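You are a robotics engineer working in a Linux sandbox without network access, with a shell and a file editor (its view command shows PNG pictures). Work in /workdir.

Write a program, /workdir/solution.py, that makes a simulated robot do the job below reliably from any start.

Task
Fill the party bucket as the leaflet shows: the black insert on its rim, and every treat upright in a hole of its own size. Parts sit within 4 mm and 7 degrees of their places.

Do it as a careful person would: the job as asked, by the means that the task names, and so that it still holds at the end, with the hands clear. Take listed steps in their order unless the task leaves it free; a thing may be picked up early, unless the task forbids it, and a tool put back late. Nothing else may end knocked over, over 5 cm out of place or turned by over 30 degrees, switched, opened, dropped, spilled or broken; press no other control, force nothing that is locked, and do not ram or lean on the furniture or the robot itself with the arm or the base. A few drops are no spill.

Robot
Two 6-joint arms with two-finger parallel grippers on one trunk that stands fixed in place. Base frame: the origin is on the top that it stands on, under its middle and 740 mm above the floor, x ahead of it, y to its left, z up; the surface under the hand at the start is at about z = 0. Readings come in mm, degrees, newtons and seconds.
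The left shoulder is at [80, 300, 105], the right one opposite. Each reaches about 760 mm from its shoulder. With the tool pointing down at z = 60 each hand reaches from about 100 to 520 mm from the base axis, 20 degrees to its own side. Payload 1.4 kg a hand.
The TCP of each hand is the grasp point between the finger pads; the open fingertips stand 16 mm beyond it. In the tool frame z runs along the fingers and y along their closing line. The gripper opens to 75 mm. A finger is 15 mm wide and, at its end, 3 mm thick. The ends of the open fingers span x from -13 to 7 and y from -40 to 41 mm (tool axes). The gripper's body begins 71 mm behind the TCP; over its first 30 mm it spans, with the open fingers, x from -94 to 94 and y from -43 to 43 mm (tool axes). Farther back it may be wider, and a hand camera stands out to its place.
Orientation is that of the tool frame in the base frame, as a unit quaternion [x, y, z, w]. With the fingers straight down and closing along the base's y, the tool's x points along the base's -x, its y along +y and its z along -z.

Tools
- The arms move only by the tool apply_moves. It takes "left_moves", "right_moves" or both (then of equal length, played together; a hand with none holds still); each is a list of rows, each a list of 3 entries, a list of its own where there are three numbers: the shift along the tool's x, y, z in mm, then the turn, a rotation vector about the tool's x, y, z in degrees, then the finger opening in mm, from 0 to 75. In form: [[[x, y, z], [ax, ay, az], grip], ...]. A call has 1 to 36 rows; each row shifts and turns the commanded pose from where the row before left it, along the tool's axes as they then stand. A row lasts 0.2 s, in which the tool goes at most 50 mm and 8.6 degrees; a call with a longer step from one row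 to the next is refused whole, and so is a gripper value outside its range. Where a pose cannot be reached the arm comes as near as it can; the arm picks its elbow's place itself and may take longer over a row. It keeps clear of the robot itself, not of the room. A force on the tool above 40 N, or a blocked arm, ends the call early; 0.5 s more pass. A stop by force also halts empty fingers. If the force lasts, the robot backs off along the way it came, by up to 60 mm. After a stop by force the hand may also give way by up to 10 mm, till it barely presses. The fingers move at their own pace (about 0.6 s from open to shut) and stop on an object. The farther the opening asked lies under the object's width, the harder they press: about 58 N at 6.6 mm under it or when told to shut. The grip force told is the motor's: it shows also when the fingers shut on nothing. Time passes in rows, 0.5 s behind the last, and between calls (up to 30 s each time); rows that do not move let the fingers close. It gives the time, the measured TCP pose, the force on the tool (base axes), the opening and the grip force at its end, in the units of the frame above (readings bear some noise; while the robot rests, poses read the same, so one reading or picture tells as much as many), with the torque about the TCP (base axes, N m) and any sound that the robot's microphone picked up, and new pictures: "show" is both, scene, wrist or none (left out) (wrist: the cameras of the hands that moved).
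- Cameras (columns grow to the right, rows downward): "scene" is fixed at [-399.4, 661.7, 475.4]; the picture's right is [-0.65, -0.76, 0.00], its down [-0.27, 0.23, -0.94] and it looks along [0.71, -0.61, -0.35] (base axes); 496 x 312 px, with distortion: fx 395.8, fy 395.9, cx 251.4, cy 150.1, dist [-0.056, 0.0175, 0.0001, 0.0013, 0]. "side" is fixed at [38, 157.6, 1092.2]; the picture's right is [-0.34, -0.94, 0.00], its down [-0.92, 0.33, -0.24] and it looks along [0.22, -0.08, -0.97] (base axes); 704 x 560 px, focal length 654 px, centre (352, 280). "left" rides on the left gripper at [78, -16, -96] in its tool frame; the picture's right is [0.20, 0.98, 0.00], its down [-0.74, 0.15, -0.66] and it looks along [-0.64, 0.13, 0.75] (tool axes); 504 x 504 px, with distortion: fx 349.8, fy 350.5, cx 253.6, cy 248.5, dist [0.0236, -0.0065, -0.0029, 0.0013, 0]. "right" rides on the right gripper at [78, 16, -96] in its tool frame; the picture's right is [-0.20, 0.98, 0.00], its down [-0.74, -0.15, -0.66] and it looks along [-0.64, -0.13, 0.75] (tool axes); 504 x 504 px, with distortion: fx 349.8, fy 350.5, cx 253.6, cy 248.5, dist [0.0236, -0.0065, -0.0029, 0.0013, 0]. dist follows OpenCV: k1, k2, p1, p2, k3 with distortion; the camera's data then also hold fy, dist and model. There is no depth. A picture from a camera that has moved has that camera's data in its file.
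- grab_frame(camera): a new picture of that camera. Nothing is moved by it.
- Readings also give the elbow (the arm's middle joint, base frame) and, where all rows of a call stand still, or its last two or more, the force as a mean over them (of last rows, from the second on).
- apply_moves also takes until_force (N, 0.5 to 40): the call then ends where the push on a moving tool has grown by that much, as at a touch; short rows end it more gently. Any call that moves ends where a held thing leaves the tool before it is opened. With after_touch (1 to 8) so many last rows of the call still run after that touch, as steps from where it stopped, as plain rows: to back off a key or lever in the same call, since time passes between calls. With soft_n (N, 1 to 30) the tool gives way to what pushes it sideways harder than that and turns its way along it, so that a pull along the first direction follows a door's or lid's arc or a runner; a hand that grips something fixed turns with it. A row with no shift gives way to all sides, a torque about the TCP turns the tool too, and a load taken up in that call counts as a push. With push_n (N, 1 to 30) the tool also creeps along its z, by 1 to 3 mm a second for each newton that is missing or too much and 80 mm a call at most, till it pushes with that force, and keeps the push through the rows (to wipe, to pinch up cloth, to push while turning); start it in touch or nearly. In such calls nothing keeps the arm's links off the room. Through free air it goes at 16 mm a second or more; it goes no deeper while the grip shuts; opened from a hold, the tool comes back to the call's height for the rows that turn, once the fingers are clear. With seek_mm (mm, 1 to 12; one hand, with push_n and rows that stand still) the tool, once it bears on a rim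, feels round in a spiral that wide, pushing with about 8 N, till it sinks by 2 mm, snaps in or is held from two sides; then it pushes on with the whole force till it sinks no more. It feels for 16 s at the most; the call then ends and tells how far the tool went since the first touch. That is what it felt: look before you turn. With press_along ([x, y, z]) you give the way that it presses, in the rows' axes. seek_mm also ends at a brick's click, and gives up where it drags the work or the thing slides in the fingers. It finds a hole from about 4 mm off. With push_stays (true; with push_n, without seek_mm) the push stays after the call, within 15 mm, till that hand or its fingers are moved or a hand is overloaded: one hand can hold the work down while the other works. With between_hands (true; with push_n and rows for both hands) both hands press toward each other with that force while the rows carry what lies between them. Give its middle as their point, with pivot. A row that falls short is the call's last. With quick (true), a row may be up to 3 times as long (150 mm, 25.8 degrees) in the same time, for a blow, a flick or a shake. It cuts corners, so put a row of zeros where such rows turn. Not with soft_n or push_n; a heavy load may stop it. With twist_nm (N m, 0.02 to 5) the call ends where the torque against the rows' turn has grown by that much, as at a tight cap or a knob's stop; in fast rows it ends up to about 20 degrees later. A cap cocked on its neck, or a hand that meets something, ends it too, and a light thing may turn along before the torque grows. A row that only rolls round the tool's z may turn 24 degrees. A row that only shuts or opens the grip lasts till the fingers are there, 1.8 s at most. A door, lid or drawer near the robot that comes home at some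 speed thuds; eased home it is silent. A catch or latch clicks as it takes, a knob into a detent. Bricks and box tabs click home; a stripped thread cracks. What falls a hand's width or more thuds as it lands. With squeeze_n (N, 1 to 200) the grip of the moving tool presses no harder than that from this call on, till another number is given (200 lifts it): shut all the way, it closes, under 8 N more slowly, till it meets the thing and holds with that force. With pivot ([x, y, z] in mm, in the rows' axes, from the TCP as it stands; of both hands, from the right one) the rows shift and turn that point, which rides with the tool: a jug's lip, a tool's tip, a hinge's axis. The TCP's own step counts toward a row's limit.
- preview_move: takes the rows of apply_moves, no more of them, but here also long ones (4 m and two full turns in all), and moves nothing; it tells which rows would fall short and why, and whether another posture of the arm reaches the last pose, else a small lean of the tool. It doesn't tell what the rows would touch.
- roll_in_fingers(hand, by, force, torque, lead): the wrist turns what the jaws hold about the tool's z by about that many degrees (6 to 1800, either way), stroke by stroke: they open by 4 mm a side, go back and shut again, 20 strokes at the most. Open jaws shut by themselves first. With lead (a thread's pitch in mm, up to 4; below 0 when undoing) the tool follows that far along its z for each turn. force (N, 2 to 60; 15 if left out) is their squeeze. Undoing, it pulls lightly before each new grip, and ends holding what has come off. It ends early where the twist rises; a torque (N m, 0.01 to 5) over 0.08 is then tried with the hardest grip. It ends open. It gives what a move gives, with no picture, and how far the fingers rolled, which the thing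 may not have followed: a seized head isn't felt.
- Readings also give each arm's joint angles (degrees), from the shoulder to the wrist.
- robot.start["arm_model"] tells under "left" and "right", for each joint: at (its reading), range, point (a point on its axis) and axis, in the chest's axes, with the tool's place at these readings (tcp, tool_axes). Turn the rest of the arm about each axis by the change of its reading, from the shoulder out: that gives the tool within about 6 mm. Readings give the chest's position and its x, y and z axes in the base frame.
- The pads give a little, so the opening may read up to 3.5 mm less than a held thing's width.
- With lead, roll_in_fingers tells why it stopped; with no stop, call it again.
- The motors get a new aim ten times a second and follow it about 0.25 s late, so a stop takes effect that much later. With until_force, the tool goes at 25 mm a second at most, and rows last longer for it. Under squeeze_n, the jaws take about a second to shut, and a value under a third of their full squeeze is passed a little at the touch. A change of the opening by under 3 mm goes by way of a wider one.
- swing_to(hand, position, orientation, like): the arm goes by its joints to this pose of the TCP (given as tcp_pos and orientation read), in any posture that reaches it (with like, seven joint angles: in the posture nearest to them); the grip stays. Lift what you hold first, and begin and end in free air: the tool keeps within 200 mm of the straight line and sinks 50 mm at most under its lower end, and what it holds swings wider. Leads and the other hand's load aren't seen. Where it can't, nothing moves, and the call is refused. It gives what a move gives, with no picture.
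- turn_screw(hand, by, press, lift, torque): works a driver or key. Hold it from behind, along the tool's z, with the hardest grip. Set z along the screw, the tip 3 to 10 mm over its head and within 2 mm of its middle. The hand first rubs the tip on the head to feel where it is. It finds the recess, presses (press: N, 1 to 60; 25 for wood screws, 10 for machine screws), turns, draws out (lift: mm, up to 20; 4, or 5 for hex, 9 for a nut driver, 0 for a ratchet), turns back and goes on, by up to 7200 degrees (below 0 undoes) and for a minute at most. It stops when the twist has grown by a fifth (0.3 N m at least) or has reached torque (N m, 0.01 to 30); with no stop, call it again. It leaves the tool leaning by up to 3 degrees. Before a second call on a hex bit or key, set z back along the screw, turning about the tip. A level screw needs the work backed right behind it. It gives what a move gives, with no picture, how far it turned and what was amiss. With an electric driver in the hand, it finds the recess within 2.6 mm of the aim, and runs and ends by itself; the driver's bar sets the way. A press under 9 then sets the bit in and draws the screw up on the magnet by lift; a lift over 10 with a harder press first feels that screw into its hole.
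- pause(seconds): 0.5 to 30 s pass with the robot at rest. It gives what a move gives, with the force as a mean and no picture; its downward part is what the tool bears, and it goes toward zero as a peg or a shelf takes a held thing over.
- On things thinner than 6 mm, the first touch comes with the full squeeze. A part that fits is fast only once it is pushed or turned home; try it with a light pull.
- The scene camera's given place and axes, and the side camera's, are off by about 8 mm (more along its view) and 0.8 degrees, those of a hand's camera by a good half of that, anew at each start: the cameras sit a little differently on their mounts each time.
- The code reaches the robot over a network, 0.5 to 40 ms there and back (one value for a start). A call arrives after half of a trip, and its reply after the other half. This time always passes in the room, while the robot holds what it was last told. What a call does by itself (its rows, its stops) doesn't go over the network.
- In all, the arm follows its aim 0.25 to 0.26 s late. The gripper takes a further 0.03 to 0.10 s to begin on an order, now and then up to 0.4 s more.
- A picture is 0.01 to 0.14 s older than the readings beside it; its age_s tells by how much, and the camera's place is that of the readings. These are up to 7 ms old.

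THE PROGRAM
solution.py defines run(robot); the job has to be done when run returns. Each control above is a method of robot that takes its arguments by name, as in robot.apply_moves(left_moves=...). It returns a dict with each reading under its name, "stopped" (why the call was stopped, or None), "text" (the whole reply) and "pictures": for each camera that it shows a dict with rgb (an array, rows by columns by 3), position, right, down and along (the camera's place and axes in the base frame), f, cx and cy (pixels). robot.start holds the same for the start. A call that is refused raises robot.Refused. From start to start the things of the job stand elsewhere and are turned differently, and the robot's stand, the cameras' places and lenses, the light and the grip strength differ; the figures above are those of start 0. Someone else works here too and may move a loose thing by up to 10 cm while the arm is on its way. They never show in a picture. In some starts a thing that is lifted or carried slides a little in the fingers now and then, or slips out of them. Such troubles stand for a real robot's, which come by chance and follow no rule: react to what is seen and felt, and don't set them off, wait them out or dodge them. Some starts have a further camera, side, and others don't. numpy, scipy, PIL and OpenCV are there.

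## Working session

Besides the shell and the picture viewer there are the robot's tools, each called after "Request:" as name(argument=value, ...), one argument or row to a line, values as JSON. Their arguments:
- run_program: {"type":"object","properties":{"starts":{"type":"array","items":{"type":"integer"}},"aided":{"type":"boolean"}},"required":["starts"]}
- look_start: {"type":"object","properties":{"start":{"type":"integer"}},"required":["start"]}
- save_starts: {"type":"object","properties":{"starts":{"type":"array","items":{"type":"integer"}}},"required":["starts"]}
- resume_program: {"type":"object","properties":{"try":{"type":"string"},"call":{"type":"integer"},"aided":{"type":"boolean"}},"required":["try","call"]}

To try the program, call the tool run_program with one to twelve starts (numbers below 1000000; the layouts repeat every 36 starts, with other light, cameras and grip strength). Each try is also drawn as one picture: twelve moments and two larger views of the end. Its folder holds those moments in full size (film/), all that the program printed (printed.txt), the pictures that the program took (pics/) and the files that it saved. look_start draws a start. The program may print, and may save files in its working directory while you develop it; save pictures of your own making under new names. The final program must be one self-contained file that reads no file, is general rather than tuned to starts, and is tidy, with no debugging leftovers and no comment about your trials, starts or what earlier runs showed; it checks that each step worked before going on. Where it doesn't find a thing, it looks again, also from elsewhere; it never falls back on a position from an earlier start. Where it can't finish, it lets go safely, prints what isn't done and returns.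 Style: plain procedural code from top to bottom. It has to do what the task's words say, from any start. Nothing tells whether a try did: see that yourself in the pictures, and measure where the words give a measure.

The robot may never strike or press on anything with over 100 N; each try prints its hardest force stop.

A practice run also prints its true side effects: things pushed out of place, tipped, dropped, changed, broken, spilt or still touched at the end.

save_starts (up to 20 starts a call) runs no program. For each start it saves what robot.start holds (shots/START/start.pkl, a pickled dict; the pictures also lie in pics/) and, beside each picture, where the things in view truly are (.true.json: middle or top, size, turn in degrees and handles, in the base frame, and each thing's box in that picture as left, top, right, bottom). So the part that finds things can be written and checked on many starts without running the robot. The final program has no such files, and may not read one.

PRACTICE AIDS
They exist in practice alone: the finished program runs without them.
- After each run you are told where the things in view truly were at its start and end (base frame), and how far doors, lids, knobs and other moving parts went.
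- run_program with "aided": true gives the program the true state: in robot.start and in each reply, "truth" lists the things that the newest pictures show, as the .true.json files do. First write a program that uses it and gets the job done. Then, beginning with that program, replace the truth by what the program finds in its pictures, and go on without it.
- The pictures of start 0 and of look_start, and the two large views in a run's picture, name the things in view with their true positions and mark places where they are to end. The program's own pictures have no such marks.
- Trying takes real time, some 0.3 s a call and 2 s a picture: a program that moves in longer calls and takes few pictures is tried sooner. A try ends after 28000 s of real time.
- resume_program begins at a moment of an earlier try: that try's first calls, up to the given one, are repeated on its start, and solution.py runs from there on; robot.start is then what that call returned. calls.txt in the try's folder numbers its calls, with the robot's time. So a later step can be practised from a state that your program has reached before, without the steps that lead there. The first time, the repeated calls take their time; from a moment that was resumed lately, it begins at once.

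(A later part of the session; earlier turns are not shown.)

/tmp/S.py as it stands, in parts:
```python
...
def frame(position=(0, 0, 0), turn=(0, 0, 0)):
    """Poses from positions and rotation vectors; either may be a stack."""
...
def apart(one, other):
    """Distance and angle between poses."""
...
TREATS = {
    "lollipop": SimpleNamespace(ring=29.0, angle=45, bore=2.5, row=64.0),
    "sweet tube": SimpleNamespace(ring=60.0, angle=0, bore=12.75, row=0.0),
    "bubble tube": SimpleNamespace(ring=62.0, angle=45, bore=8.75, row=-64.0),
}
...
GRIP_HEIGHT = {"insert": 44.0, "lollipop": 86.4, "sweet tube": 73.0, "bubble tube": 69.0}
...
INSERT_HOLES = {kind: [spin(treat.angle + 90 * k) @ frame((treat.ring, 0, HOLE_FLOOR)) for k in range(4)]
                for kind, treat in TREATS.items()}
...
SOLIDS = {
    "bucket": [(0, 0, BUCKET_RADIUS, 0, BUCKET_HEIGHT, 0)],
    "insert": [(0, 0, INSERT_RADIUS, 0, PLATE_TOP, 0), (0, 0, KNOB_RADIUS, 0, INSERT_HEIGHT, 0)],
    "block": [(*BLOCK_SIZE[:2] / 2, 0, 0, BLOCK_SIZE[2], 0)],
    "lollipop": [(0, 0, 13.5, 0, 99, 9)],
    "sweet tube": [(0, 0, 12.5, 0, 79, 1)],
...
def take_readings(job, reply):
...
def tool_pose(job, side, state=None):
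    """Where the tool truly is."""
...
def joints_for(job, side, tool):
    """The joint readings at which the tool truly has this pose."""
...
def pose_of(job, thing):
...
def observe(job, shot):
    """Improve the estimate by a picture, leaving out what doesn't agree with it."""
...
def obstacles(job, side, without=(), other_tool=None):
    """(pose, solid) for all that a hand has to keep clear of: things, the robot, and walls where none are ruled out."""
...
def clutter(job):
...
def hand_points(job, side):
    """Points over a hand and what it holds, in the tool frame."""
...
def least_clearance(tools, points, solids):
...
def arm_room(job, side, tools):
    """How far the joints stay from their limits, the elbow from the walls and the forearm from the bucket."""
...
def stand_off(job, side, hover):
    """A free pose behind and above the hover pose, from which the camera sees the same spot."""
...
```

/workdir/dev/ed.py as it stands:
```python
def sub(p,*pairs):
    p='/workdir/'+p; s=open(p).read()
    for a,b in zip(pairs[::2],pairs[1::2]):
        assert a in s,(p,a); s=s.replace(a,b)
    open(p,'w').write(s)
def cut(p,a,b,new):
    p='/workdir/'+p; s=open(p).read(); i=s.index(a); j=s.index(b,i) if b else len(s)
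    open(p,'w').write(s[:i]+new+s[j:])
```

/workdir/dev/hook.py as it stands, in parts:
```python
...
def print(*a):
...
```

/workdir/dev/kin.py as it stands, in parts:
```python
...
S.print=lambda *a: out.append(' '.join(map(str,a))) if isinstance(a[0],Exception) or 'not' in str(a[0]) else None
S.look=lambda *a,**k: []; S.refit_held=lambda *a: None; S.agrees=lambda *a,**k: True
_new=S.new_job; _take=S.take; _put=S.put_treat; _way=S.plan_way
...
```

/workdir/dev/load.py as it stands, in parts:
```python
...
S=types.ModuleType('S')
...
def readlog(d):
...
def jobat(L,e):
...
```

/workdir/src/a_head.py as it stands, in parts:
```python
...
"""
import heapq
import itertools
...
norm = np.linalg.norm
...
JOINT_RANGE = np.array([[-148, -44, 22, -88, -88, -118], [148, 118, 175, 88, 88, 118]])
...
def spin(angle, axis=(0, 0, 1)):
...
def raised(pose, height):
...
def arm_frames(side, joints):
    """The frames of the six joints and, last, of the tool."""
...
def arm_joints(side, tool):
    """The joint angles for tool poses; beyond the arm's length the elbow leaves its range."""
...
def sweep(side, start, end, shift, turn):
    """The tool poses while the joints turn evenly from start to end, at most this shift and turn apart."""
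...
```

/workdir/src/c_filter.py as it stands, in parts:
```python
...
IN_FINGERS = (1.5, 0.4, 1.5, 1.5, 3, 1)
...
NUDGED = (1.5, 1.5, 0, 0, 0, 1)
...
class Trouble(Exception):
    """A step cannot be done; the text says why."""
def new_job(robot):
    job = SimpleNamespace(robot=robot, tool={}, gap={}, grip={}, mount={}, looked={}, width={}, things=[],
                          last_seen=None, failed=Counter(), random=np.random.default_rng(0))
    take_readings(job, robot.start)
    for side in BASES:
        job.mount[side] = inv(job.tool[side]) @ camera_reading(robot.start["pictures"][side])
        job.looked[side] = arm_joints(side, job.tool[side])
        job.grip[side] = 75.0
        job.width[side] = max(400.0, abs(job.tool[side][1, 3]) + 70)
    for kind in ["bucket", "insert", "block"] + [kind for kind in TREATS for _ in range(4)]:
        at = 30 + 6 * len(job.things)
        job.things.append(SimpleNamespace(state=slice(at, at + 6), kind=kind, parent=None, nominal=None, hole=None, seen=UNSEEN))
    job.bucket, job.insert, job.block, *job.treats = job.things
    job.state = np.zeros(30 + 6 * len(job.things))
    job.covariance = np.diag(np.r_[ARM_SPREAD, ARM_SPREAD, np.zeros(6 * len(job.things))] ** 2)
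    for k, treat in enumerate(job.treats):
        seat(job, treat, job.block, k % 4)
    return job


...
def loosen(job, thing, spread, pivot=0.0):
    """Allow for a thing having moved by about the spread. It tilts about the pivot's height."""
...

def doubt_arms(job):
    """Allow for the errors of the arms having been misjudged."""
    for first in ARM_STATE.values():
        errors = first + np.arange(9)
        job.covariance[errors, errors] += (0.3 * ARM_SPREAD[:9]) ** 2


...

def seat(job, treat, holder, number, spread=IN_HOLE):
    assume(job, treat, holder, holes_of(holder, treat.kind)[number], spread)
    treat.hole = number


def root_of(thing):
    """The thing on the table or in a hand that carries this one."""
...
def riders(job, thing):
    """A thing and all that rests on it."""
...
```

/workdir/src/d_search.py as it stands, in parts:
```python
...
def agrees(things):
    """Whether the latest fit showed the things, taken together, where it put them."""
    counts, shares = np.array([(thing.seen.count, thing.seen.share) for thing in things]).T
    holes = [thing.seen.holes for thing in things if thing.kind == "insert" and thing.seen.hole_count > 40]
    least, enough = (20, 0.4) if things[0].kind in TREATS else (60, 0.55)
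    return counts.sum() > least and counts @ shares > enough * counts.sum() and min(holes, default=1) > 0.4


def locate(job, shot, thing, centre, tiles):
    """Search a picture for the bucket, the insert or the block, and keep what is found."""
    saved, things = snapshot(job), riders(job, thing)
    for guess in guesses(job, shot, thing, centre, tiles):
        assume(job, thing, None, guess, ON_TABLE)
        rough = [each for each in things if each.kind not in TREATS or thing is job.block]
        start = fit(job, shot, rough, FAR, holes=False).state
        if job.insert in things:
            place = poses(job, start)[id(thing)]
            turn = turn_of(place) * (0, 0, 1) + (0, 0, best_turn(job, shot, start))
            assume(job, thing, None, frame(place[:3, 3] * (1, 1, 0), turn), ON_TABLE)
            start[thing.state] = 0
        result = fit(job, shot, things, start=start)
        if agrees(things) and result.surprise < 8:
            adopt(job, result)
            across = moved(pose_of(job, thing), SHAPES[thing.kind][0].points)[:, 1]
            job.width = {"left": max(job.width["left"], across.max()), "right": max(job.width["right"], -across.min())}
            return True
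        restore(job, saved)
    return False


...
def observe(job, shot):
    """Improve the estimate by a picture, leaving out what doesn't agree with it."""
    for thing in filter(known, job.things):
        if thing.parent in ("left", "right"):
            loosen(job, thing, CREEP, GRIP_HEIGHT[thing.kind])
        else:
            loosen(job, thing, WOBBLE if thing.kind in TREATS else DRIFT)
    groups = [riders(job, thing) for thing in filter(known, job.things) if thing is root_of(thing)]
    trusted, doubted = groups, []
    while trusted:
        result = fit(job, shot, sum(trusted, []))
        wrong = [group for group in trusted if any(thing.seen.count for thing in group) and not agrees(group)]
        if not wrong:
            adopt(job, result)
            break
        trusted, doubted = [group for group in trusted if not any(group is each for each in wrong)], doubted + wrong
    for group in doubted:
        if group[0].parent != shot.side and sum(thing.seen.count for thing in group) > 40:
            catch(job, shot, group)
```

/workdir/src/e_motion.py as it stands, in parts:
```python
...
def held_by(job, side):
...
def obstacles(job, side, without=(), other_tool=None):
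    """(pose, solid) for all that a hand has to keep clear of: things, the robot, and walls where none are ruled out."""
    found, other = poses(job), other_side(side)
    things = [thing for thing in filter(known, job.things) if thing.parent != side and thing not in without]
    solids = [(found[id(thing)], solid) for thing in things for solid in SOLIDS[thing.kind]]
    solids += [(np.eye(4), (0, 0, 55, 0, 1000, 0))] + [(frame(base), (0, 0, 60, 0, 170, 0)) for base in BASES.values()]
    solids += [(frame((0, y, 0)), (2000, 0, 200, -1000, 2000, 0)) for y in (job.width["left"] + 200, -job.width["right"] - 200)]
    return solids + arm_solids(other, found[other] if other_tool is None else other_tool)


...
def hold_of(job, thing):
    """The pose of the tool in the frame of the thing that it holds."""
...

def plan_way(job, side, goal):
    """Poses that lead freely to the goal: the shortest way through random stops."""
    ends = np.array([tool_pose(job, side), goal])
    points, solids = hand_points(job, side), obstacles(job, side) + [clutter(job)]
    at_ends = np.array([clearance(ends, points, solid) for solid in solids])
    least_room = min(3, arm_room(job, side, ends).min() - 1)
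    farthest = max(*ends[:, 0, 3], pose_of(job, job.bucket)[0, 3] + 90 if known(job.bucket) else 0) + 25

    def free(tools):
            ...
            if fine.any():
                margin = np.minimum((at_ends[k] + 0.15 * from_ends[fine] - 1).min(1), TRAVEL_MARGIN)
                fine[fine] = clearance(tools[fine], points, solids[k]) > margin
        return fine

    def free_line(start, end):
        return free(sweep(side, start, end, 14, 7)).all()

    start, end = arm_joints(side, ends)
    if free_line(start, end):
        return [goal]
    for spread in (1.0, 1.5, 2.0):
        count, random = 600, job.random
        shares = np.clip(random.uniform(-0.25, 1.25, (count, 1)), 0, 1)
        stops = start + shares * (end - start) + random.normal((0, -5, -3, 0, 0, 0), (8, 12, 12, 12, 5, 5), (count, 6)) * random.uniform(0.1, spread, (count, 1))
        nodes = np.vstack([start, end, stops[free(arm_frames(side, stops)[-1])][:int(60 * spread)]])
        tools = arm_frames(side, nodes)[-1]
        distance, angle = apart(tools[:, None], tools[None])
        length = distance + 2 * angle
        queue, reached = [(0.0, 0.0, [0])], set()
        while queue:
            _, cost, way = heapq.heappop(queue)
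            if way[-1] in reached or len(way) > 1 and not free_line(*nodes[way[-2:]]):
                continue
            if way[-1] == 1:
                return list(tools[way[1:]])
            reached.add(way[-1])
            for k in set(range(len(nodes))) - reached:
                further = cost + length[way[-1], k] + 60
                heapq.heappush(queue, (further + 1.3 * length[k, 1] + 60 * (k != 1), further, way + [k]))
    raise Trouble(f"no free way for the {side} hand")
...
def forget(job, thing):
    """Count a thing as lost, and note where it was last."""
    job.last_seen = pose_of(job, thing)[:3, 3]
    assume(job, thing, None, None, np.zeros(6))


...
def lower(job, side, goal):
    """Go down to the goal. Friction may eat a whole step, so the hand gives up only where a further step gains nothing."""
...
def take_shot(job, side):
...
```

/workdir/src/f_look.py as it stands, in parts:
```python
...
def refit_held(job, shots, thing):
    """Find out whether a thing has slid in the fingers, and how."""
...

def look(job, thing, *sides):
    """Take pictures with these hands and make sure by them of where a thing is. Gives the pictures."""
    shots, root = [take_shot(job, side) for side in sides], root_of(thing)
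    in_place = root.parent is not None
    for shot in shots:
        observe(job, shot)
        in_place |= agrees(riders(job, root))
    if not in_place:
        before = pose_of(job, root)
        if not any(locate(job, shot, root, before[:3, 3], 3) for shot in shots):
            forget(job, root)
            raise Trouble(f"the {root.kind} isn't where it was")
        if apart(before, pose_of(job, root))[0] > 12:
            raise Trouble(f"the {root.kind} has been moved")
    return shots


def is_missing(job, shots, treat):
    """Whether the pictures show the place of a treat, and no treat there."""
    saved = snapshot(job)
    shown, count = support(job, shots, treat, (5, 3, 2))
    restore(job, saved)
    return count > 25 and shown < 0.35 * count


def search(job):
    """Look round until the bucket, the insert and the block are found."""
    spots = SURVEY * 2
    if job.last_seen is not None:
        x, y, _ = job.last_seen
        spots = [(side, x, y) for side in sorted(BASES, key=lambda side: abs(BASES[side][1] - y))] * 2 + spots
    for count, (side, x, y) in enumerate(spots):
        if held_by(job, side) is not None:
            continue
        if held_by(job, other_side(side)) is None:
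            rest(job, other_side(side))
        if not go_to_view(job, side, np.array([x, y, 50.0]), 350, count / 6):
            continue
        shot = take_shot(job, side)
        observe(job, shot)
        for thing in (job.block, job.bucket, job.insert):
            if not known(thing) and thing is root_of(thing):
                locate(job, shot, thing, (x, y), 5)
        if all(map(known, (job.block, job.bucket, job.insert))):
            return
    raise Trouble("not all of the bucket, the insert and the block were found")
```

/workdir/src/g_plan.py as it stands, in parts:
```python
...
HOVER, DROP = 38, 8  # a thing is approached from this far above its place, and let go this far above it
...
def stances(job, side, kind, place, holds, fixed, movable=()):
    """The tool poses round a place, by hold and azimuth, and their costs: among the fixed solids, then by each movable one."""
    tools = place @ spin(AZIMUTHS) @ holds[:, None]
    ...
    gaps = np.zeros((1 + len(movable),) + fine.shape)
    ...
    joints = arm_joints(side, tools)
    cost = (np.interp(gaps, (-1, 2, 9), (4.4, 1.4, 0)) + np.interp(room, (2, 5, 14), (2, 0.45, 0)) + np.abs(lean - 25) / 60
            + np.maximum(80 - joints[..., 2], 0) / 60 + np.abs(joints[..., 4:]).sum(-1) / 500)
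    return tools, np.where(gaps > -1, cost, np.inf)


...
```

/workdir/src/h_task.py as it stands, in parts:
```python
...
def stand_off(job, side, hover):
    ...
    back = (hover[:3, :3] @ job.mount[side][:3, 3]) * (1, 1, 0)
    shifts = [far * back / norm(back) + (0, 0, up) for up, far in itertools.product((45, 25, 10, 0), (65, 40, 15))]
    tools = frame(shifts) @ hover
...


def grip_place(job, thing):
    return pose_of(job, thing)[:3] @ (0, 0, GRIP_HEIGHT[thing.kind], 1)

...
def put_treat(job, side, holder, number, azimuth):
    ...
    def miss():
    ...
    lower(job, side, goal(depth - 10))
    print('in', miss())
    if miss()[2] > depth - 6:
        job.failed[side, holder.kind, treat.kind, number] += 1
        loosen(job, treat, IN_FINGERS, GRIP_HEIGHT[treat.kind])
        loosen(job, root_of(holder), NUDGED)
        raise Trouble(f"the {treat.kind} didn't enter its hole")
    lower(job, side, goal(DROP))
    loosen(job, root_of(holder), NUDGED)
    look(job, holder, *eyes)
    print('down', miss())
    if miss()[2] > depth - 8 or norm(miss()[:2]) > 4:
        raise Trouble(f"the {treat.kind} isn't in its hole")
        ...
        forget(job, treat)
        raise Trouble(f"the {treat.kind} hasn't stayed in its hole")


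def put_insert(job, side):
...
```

View /tmp/v.png

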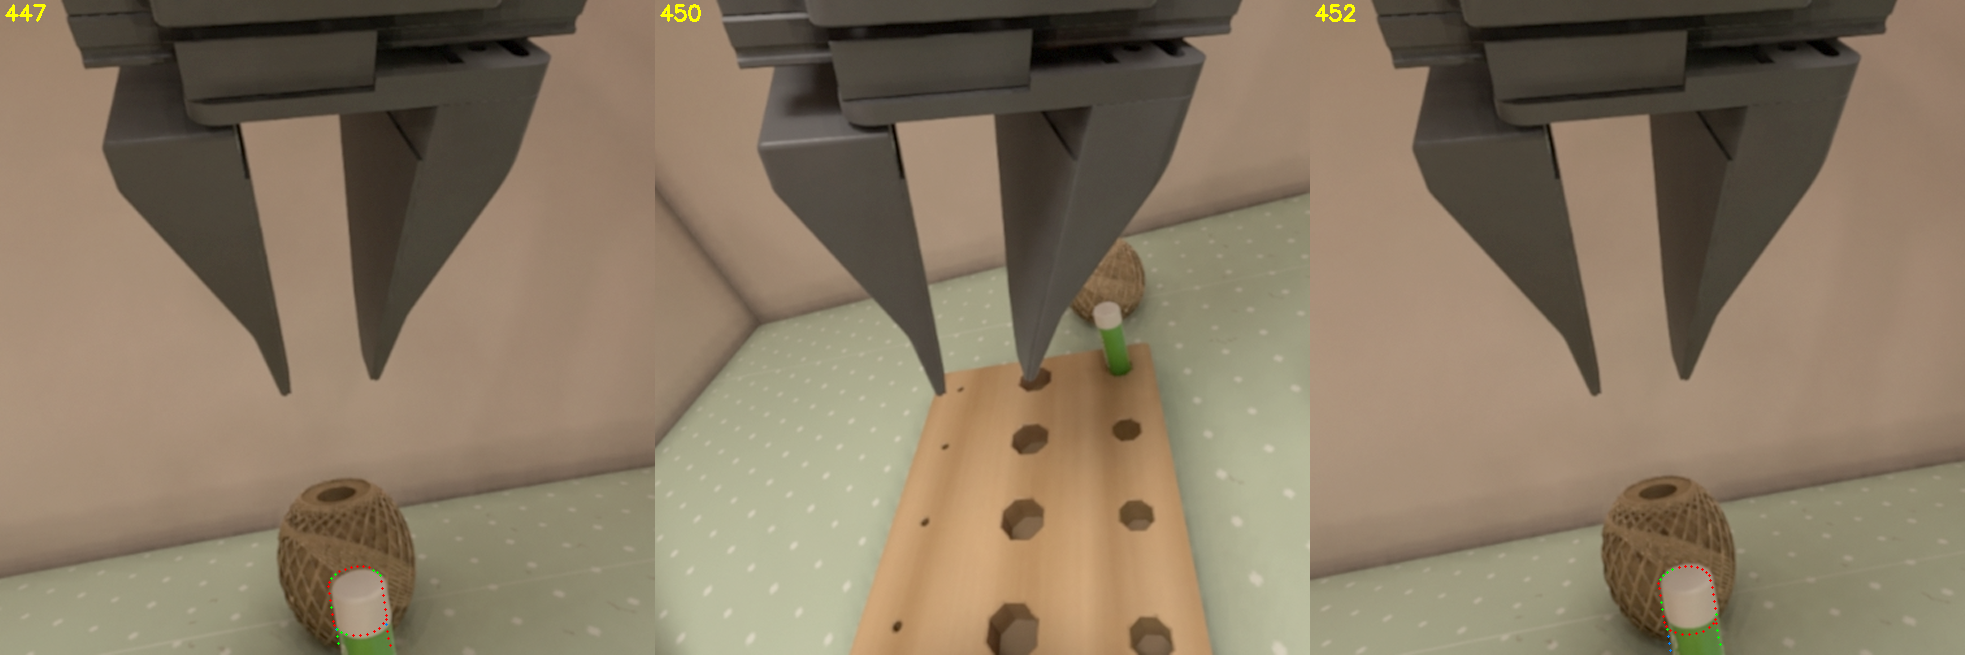

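```bash
cd /workdir/dev && export OMP_NUM_THREADS=1 OPENBLAS_NUM_THREADS=1 && cat > slides.py <<'E'
# slides.py run... : per carry, the held thing's estimated shift in the fingers at its last picture
from load import *
for run in sys.argv[1:]:
    L=pickle.load(open(f'/workdir/runs/{run}/log.pkl','rb')); out={}
    for e in L:
        if 'job' not in e: continue
        for k,t in enumerate(e['job']['things']):
            if isinstance(t['parent'],str):
                st=e['job']['state'][t['state']]; P=t['nominal']@S.frame(st[:3],st[3:]); g=P[:3]@(0,0,S.GRIP_HEIGHT[t['kind']],1)
                d=P[:3,:3].T@(g-S.GRIP_POINT); out[k]=f"{t['kind'][0]}{d[0]:+.0f},{d[2]:+.0f},{st[4]:+.0f}"
    print(run[4:],' '.join(out.values()))
E
python slides.py $(ls ../runs | grep "^01[89]")
```

```text
start0 i-1,-0,+1 l+4,+0,+1 l+3,-2,+1 l+3,-1,+0 l+1,-2,+1 s-1,+3,-1 s+0,+2,-1 s+1,+3,-1 s-2,+2,-0 b-1,+3,-1 b-2,+2,-0
start10 i-0,+0,+1
start17 i+2,+1,-0 l+3,+3,+1 l+5,+3,+2 l+4,+3,+4 l+0,+1,+0 s+1,+1,-1 s+0,+3,-1 s+2,+1,-1 s+3,+3,-1 b+0,+3,-0 b-0,+3,-1 b+1,+0,-2 b+4,+0,+1
start5 i-1,+1,+0 l+3,+2,+1 l+2,+2,+1 l+3,+2,-1 l+4,-1,+0 s+1,+2,-0 s+2,+2,-1 s+1,+2,-1 s-0,-0,-1 b-0,+1,-1 b+3,+2,-1 b+2,+2,-1 b+6,+0,+1
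start1 i+1,+0,+1 l+2,+1,+1 l+3,+2,-1 l+2,-2,+1 l+4,+2,-0 s+0,+1,-0 s+1,+2,-1 s+1,+5,-1 s-1,-1,-1 b-0,+0,+0 b+1,+4,-0 b+1,+3,+2 b-0,+2,-2
start10 i-0,+1,+1 l+6,+1,+0 l-1,+0,-1 l+2,+3,+1 l+2,+4,-0 s-1,+2,-1 s-1,+1,-0 s-1,+1,-0 s+1,+1,-1 b-1,+3,-2 b-1,+4,-2 b-2,+0,+0 b-0,+1,-0
start12 i+0,+1,+0 l-2,+1,-1 l+2,-1,+0 l-2,+2,-1 l+2,+2,-0 s+1,+1,-0 s+1,+2,-1 s+0,+2,-1 s-0,+3,-1 b-1,+2,-1 b-1,+2,-1 b+2,+3,+0
start15 i+1,+1,-0 l+2,+1,-0 l+4,+1,+0 l-4,+0,-0 l+5,+1,+1 s+1,+1,-1 s+0,+3,-1 s+0,-0,-0 s+1,+1,-0 b+1,+4,-3 b-1,+2,-0 b+0,+2,-2 b-2,+3,-1
start2 i-0,+2,+0 l+3,+1,+7 l+3,-0,-1 l+2,+3,+1 l-1,+1,-0 s-2,+3,-0 s+1,+1,-1 s-1,+1,-1 s+2,+3,-0 b-1,+1,-0 b-0,+1,-1 b-2,+3,-1 b-2,+4,-2
start21 i+0,+0,-0 l-0,+1,+0 l+4,+1,+1 l+2,+1,+1 l+2,+3,+1 s+2,+2,-0 s+2,+4,-1 s+3,+2,-1 s+1,+2,-1 b-0,+1,-2 b+2,+4,-2 b+1,+2,-1 b-0,+4,-2
start3 i+1,+1,+0 l-1,+1,+1 l+4,-0,-2 l+2,+1,+0 l+3,+1,+11
start33 i+0,+0,+1 l-2,-0,-2 l-1,-1,+0 l+0,+0,-1 l+4,+1,+1 s-0,+2,-0 s+2,+1,-0 s+1,+2,-0 s+1,+2,-1 b+2,+3,-0 b+3,-1,+1 b+1,+0,-1 b+1,-0,+0
start4 i-0,+0,+0 l+2,-1,+1 l+2,+1,+2 l+3,+2,-1 l+4,+1,-1 s-1,-1,-1 s-1,-0,-1 s+1,+3,-1 s+1,+1,+0 b+3,+0,+2 b-0,+3,-1 b-0,+1,+0 b-3,+2,-1
start6 i-0,+0,+1 l+2,+1,+1 l+2,+1,+5 l+5,+1,-0 l+1,+2,+1 s-1,+1,-1 s+1,+1,+0 s-1,+3,-1 s-3,+1,-0 b-2,+4,-1 b-2,+3,-1 b-2,+5,+1 b-0,+2,-1
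start7 i-0,-1,+1 l+4,+1,+1 l+3,+2,+1 l+2,+0,-1 l-0,-0,-0 s+0,+1,+0 s+0,+1,-1 s+0,-0,-1 s-1,-0,-0 b-2,+0,-0 b-2,+3,-1 b+2,+3,+1 b-0,-0,-1
start9 i-0,-0,+0 l+2,-2,-0 l+1,-1,-0 l-5,-0,-4 l+1,+2,+4 s+0,-1,-1 s-2,+3,+0 s-1,+2,+0 s-0,-1,+0 b+1,+1,+0 b+0,-1,+1 b-1,+3,+1 b-1,+1,+0
```

```bash
cd /workdir/dev && export OMP_NUM_THREADS=1 OPENBLAS_NUM_THREADS=1 && cat > way.py <<'E'
# way.py : success and time of plan_way on hard cases
from load import *
import time
L=readlog('019_start15')
for n,m in ((390,398),(406,406)):
    job,sh=jobat(L,L[406]); S.observe(job,sh); side='right'; job.width={'left':400,'right':460}
    S.take_readings(job,L[m]['r']); t=S.held_by(job,side)
    hover=S.pose_of(job,job.insert)@S.raised(S.INSERT_HOLES[t.kind][0],38)@S.spin(0)@S.hold_of(job,t)
    goal=S.stand_off(job,side,hover) if m==398 else hover
    out=[]
    for k in range(8):
        t0=time.time()
        try: w=S.plan_way(job,side,goal); P=np.array([S.tool_pose(job,side)]+w)[:,:3,3]; out.append(f'{len(w)}/{S.norm(np.diff(P,axis=0),axis=1).sum():.0f}/{time.time()-t0:.1f}s')
        except S.Trouble: out.append(f'X/{time.time()-t0:.1f}s')
    print(m,goal[:3,3],*out)
E
python way.py; cat > /tmp/e.py <<'E'
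import sys; sys.path.insert(0,'/workdir/dev')
from ed import *
cut('src/e_motion.py','''    start, end = arm_joints(side, ends)
    if free_line''','''        tools = arm_frames(side, nodes)[-1]''','''    nodes = arm_joints(side, ends)
    if free_line(*nodes):
        return [goal]
    for spread in (1.0, 1.0, 1.5, 2.0):
        stops = random_stops(job, *nodes[:2], spread)
        nodes = np.vstack([nodes, stops[free(arm_frames(side, stops)[-1])][:60]])
''')
sub('src/e_motion.py','''def plan_way(''','''def random_stops(job, start, end, spread, count=500):
    """Joint angles near the line from start to end, mostly above it. The wrist makes up for the shoulder and the elbow."""
    shares = np.clip(job.random.uniform(-0.4, 1.4, (count, 1)), 0, 1)
    steps = job.random.normal((0, -3, -8, -3, 0, 0), (8, 10, 14, 9, 6, 6), (count, 6)) * job.random.uniform(0.2, spread, (count, 1))
    steps[:, 3] -= steps[:, 1] + steps[:, 2]
    return np.clip(start + shares * (end - start) + steps, JOINT_RANGE[0] + 7, JOINT_RANGE[1] - 7)


def plan_way(''','''    def free_line(start, end):
        return free(sweep(side, start, end, 14, 7)).all()
''','''    @functools.cache
    def free_line(first, second):
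        return free(sweep(side, nodes[first], nodes[second], 14, 7)).all()
''','free_line(*nodes):','free_line(0, 1):','free_line(*nodes[way[-2:]])','free_line(*way[-2:])')
sub('src/a_head.py','import heapq','import functools\nimport heapq')
E
python /tmp/e.py; python way.py
```

```text
398 [290.24 -98.37 278.18] 2/531/2.4s 2/450/8.1s X/11.6s X/10.0s 2/530/7.9s X/12.2s 2/361/5.4s 2/389/3.7s
406 [354.88 -91.49 233.18] X/2.6s X/2.4s X/2.4s X/2.0s X/1.7s X/1.6s X/1.6s X/1.7s
398 [290.24 -98.37 278.18] 2/525/1.3s X/12.7s X/9.0s X/9.7s 2/578/5.8s X/11.5s X/14.6s 2/535/9.0s
406 [354.88 -91.49 233.18] X/1.6s X/1.8s X/1.8s X/2.0s X/2.7s X/1.7s X/1.7s X/2.0s
```

```bash
cd /workdir/dev && export OMP_NUM_THREADS=1 OPENBLAS_NUM_THREADS=1 && cat > /tmp/e.py <<'E'
import sys; sys.path.insert(0,'/workdir/dev')
from ed import *
cut('src/h_task.py','''    shifts = [far * back''','''def grip_place''','''    shifts = [far * back / norm(back) + (0, 0, up) for up, far in itertools.product((45, 60, 30, 80), (65, 40, 15, -10))]
    tools = arm_frames(side, np.clip(arm_joints(side, frame(shifts) @ hover), JOINT_RANGE[0] + 8, JOINT_RANGE[1] - 8))[-1]
    gaps = least_clearance(tools, hand_points(job, side), obstacles(job, side) + [clutter(job)])
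    worth = np.where(arm_room(job, side, tools) > 2, np.minimum(gaps, 15) - 0.2 * np.arange(len(tools)), -np.inf)
    return tools[worth.argmax()] if worth.max() > 5 else hover


''')
sub('dev/way.py','''    out=[]
''','''    out=[]
    if m==406: job.tool[side]=S.arm_frames(side,S.joints_for(job,side,S.stand_off(job,side,hover)))[-1]
''')
E
python /tmp/e.py; python way.py
```

```text
398 [342.39 -71.58 290.41] 2/354/0.2s 2/378/0.2s 2/352/0.2s 2/355/0.2s 2/350/0.2s 2/356/0.2s 2/353/0.2s 2/363/0.2s
406 [354.88 -91.49 233.18] 2/64/0.1s 2/70/0.2s 2/69/0.2s 2/73/0.2s 2/71/0.2s 2/66/0.2s 2/70/0.2s 2/72/0.2s
```

```bash
cd /workdir/dev && export OMP_NUM_THREADS=1 OPENBLAS_NUM_THREADS=1 && cat > /tmp/e.py <<'E'
import sys; sys.path.insert(0,'/workdir/dev')
from ed import *
cut('src/d_search.py','''    counts, shares = np.array''','''def locate''','''    counts = np.array([thing.seen.count * (3 if thing.kind in TREATS else 1) for thing in things])
    share = np.average([thing.seen.share for thing in things], weights=[thing.seen.count + 1e-6 for thing in things])
    holes = [thing.seen.holes for thing in things if thing.kind == "insert" and thing.seen.hole_count > 40]
    return counts.sum() > 60 and share > (0.4 if things[0].kind in TREATS else 0.55) and min(holes, default=1) > 0.4


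''')
sub('src/d_search.py','sum(thing.seen.count for thing in group) > 40','sum(thing.seen.count for thing in group) > 20')
cut('src/h_task.py','''    print('in', miss())''','''    seat(job, treat, holder''','''    print('in', miss())
    loosen(job, root_of(holder), NUDGED)
    if miss()[2] < depth - 4:
        lower(job, side, goal(DROP))
        refit_held(job, glance(job, *eyes), treat)
        print('down', miss())
    if miss()[2] > depth - 4:  # from deeper down, a jammed treat would take the insert along
        job.failed[side, holder.kind, treat.kind, number] += 1
        loosen(job, treat, IN_FINGERS, GRIP_HEIGHT[treat.kind])
        raise Trouble(f"the {treat.kind} didn't enter its hole")
''')
cut('src/f_look.py','def look(','def is_missing','''def glance(job, *sides):
    """Take a picture with each of these hands and improve the estimate by it."""
    shots = [take_shot(job, side) for side in sides]
    for shot in shots:
        observe(job, shot)
    return shots


def look(job, thing, *sides):
    """Make sure by the cameras of these hands that a thing is where it should be. Gives the pictures."""
    shots, root = [], root_of(thing)
    in_place = root.parent is not None
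    for side in sides:
        shots += glance(job, side)
        in_place |= agrees(riders(job, root))
    if not in_place:
        before = pose_of(job, root)
        if not any(locate(job, shot, root, before[:3, 3], 3) for shot in shots):
            forget(job, root)
            raise Trouble(f"the {root.kind} isn't where it was")
        if apart(before, pose_of(job, root))[0] > 12:
            raise Trouble(f"the {root.kind} has been moved")
    return shots


''')
sub('src/e_motion.py','''    """Count a thing as lost, and note where it was last."""
    job.last_seen = pose_of(job, thing)[:3, 3]
''','''    """Count a thing as lost. The hands keep clear of where it stood, and the search begins there."""
    job.last_seen = pose_of(job, thing)[:3, 3]
    if thing.parent is None:
        job.ghosts += [(pose_of(job, rider), solid) for rider in riders(job, thing) for solid in SOLIDS[rider.kind]]
''','''for thing in things for solid in SOLIDS[thing.kind]]
''','''for thing in things for solid in SOLIDS[thing.kind]] + job.ghosts
''')
sub('src/c_filter.py','last_seen=None,','last_seen=None, ghosts=[], setbacks=0,')
sub('src/f_look.py','''job.insert))):
            return
''','''job.insert))):
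            job.ghosts = []
            return
''')
sub('src/g_plan.py','''np.abs(joints[..., 4:]).sum(-1) / 500)''','''np.abs(joints[..., 4:]).sum(-1) / 500
            + job.setbacks * job.random.uniform(0, 0.5, fine.shape))''')
sub('src/h_task.py','''            doubt_arms(job)
''','''            doubt_arms(job)
            job.setbacks += 1
''','''        raise Trouble(f"the {treat.kind} hasn't stayed in its hole")
''','''        raise Trouble(f"the {treat.kind} hasn't stayed in its hole")
    job.setbacks = 0
''')
E
python /tmp/e.py; python kin.py 15; cd ..; sh build.sh
```

```text
15 0 calls 42 rows 189 stops 2 slow 0.3 cpu 4 ri25 rl30 CRASH                     ~~~~~~^^^^^^^^^^^^
  File "/tmp/S.py", line 1004, in glance
    shots = [take_shot(job, side) for side in sides]
             ~~~~~~~~~^^^^^^^^^^^
  File "/tmp/S.py", line 942, in take_shot
    return develop(job, side, play(job, side, [STILL], show="wrist")["pictures"][side])
                              ~~~~~~~~~~~~~~~~~~~~~~~~~~~~~~~~~~~~~~^^^^^^^^^^^^
KeyError: 'pictures'
```

```bash
cd /workdir/dev && export OMP_NUM_THREADS=1 OPENBLAS_NUM_THREADS=1 && sed -i 's/^S.look=lambda/S.glance=lambda *a: []; S.look=lambda/' kin.py && python kin.py 15
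```

```text
15 12 calls 268 rows 1456 stops 4 slow 4.5 cpu 35 ri25 rl30 rl30 rl50 rl30 rs30 rs30 rs25 rs50 rb25 rb35 lb50 rb50
```

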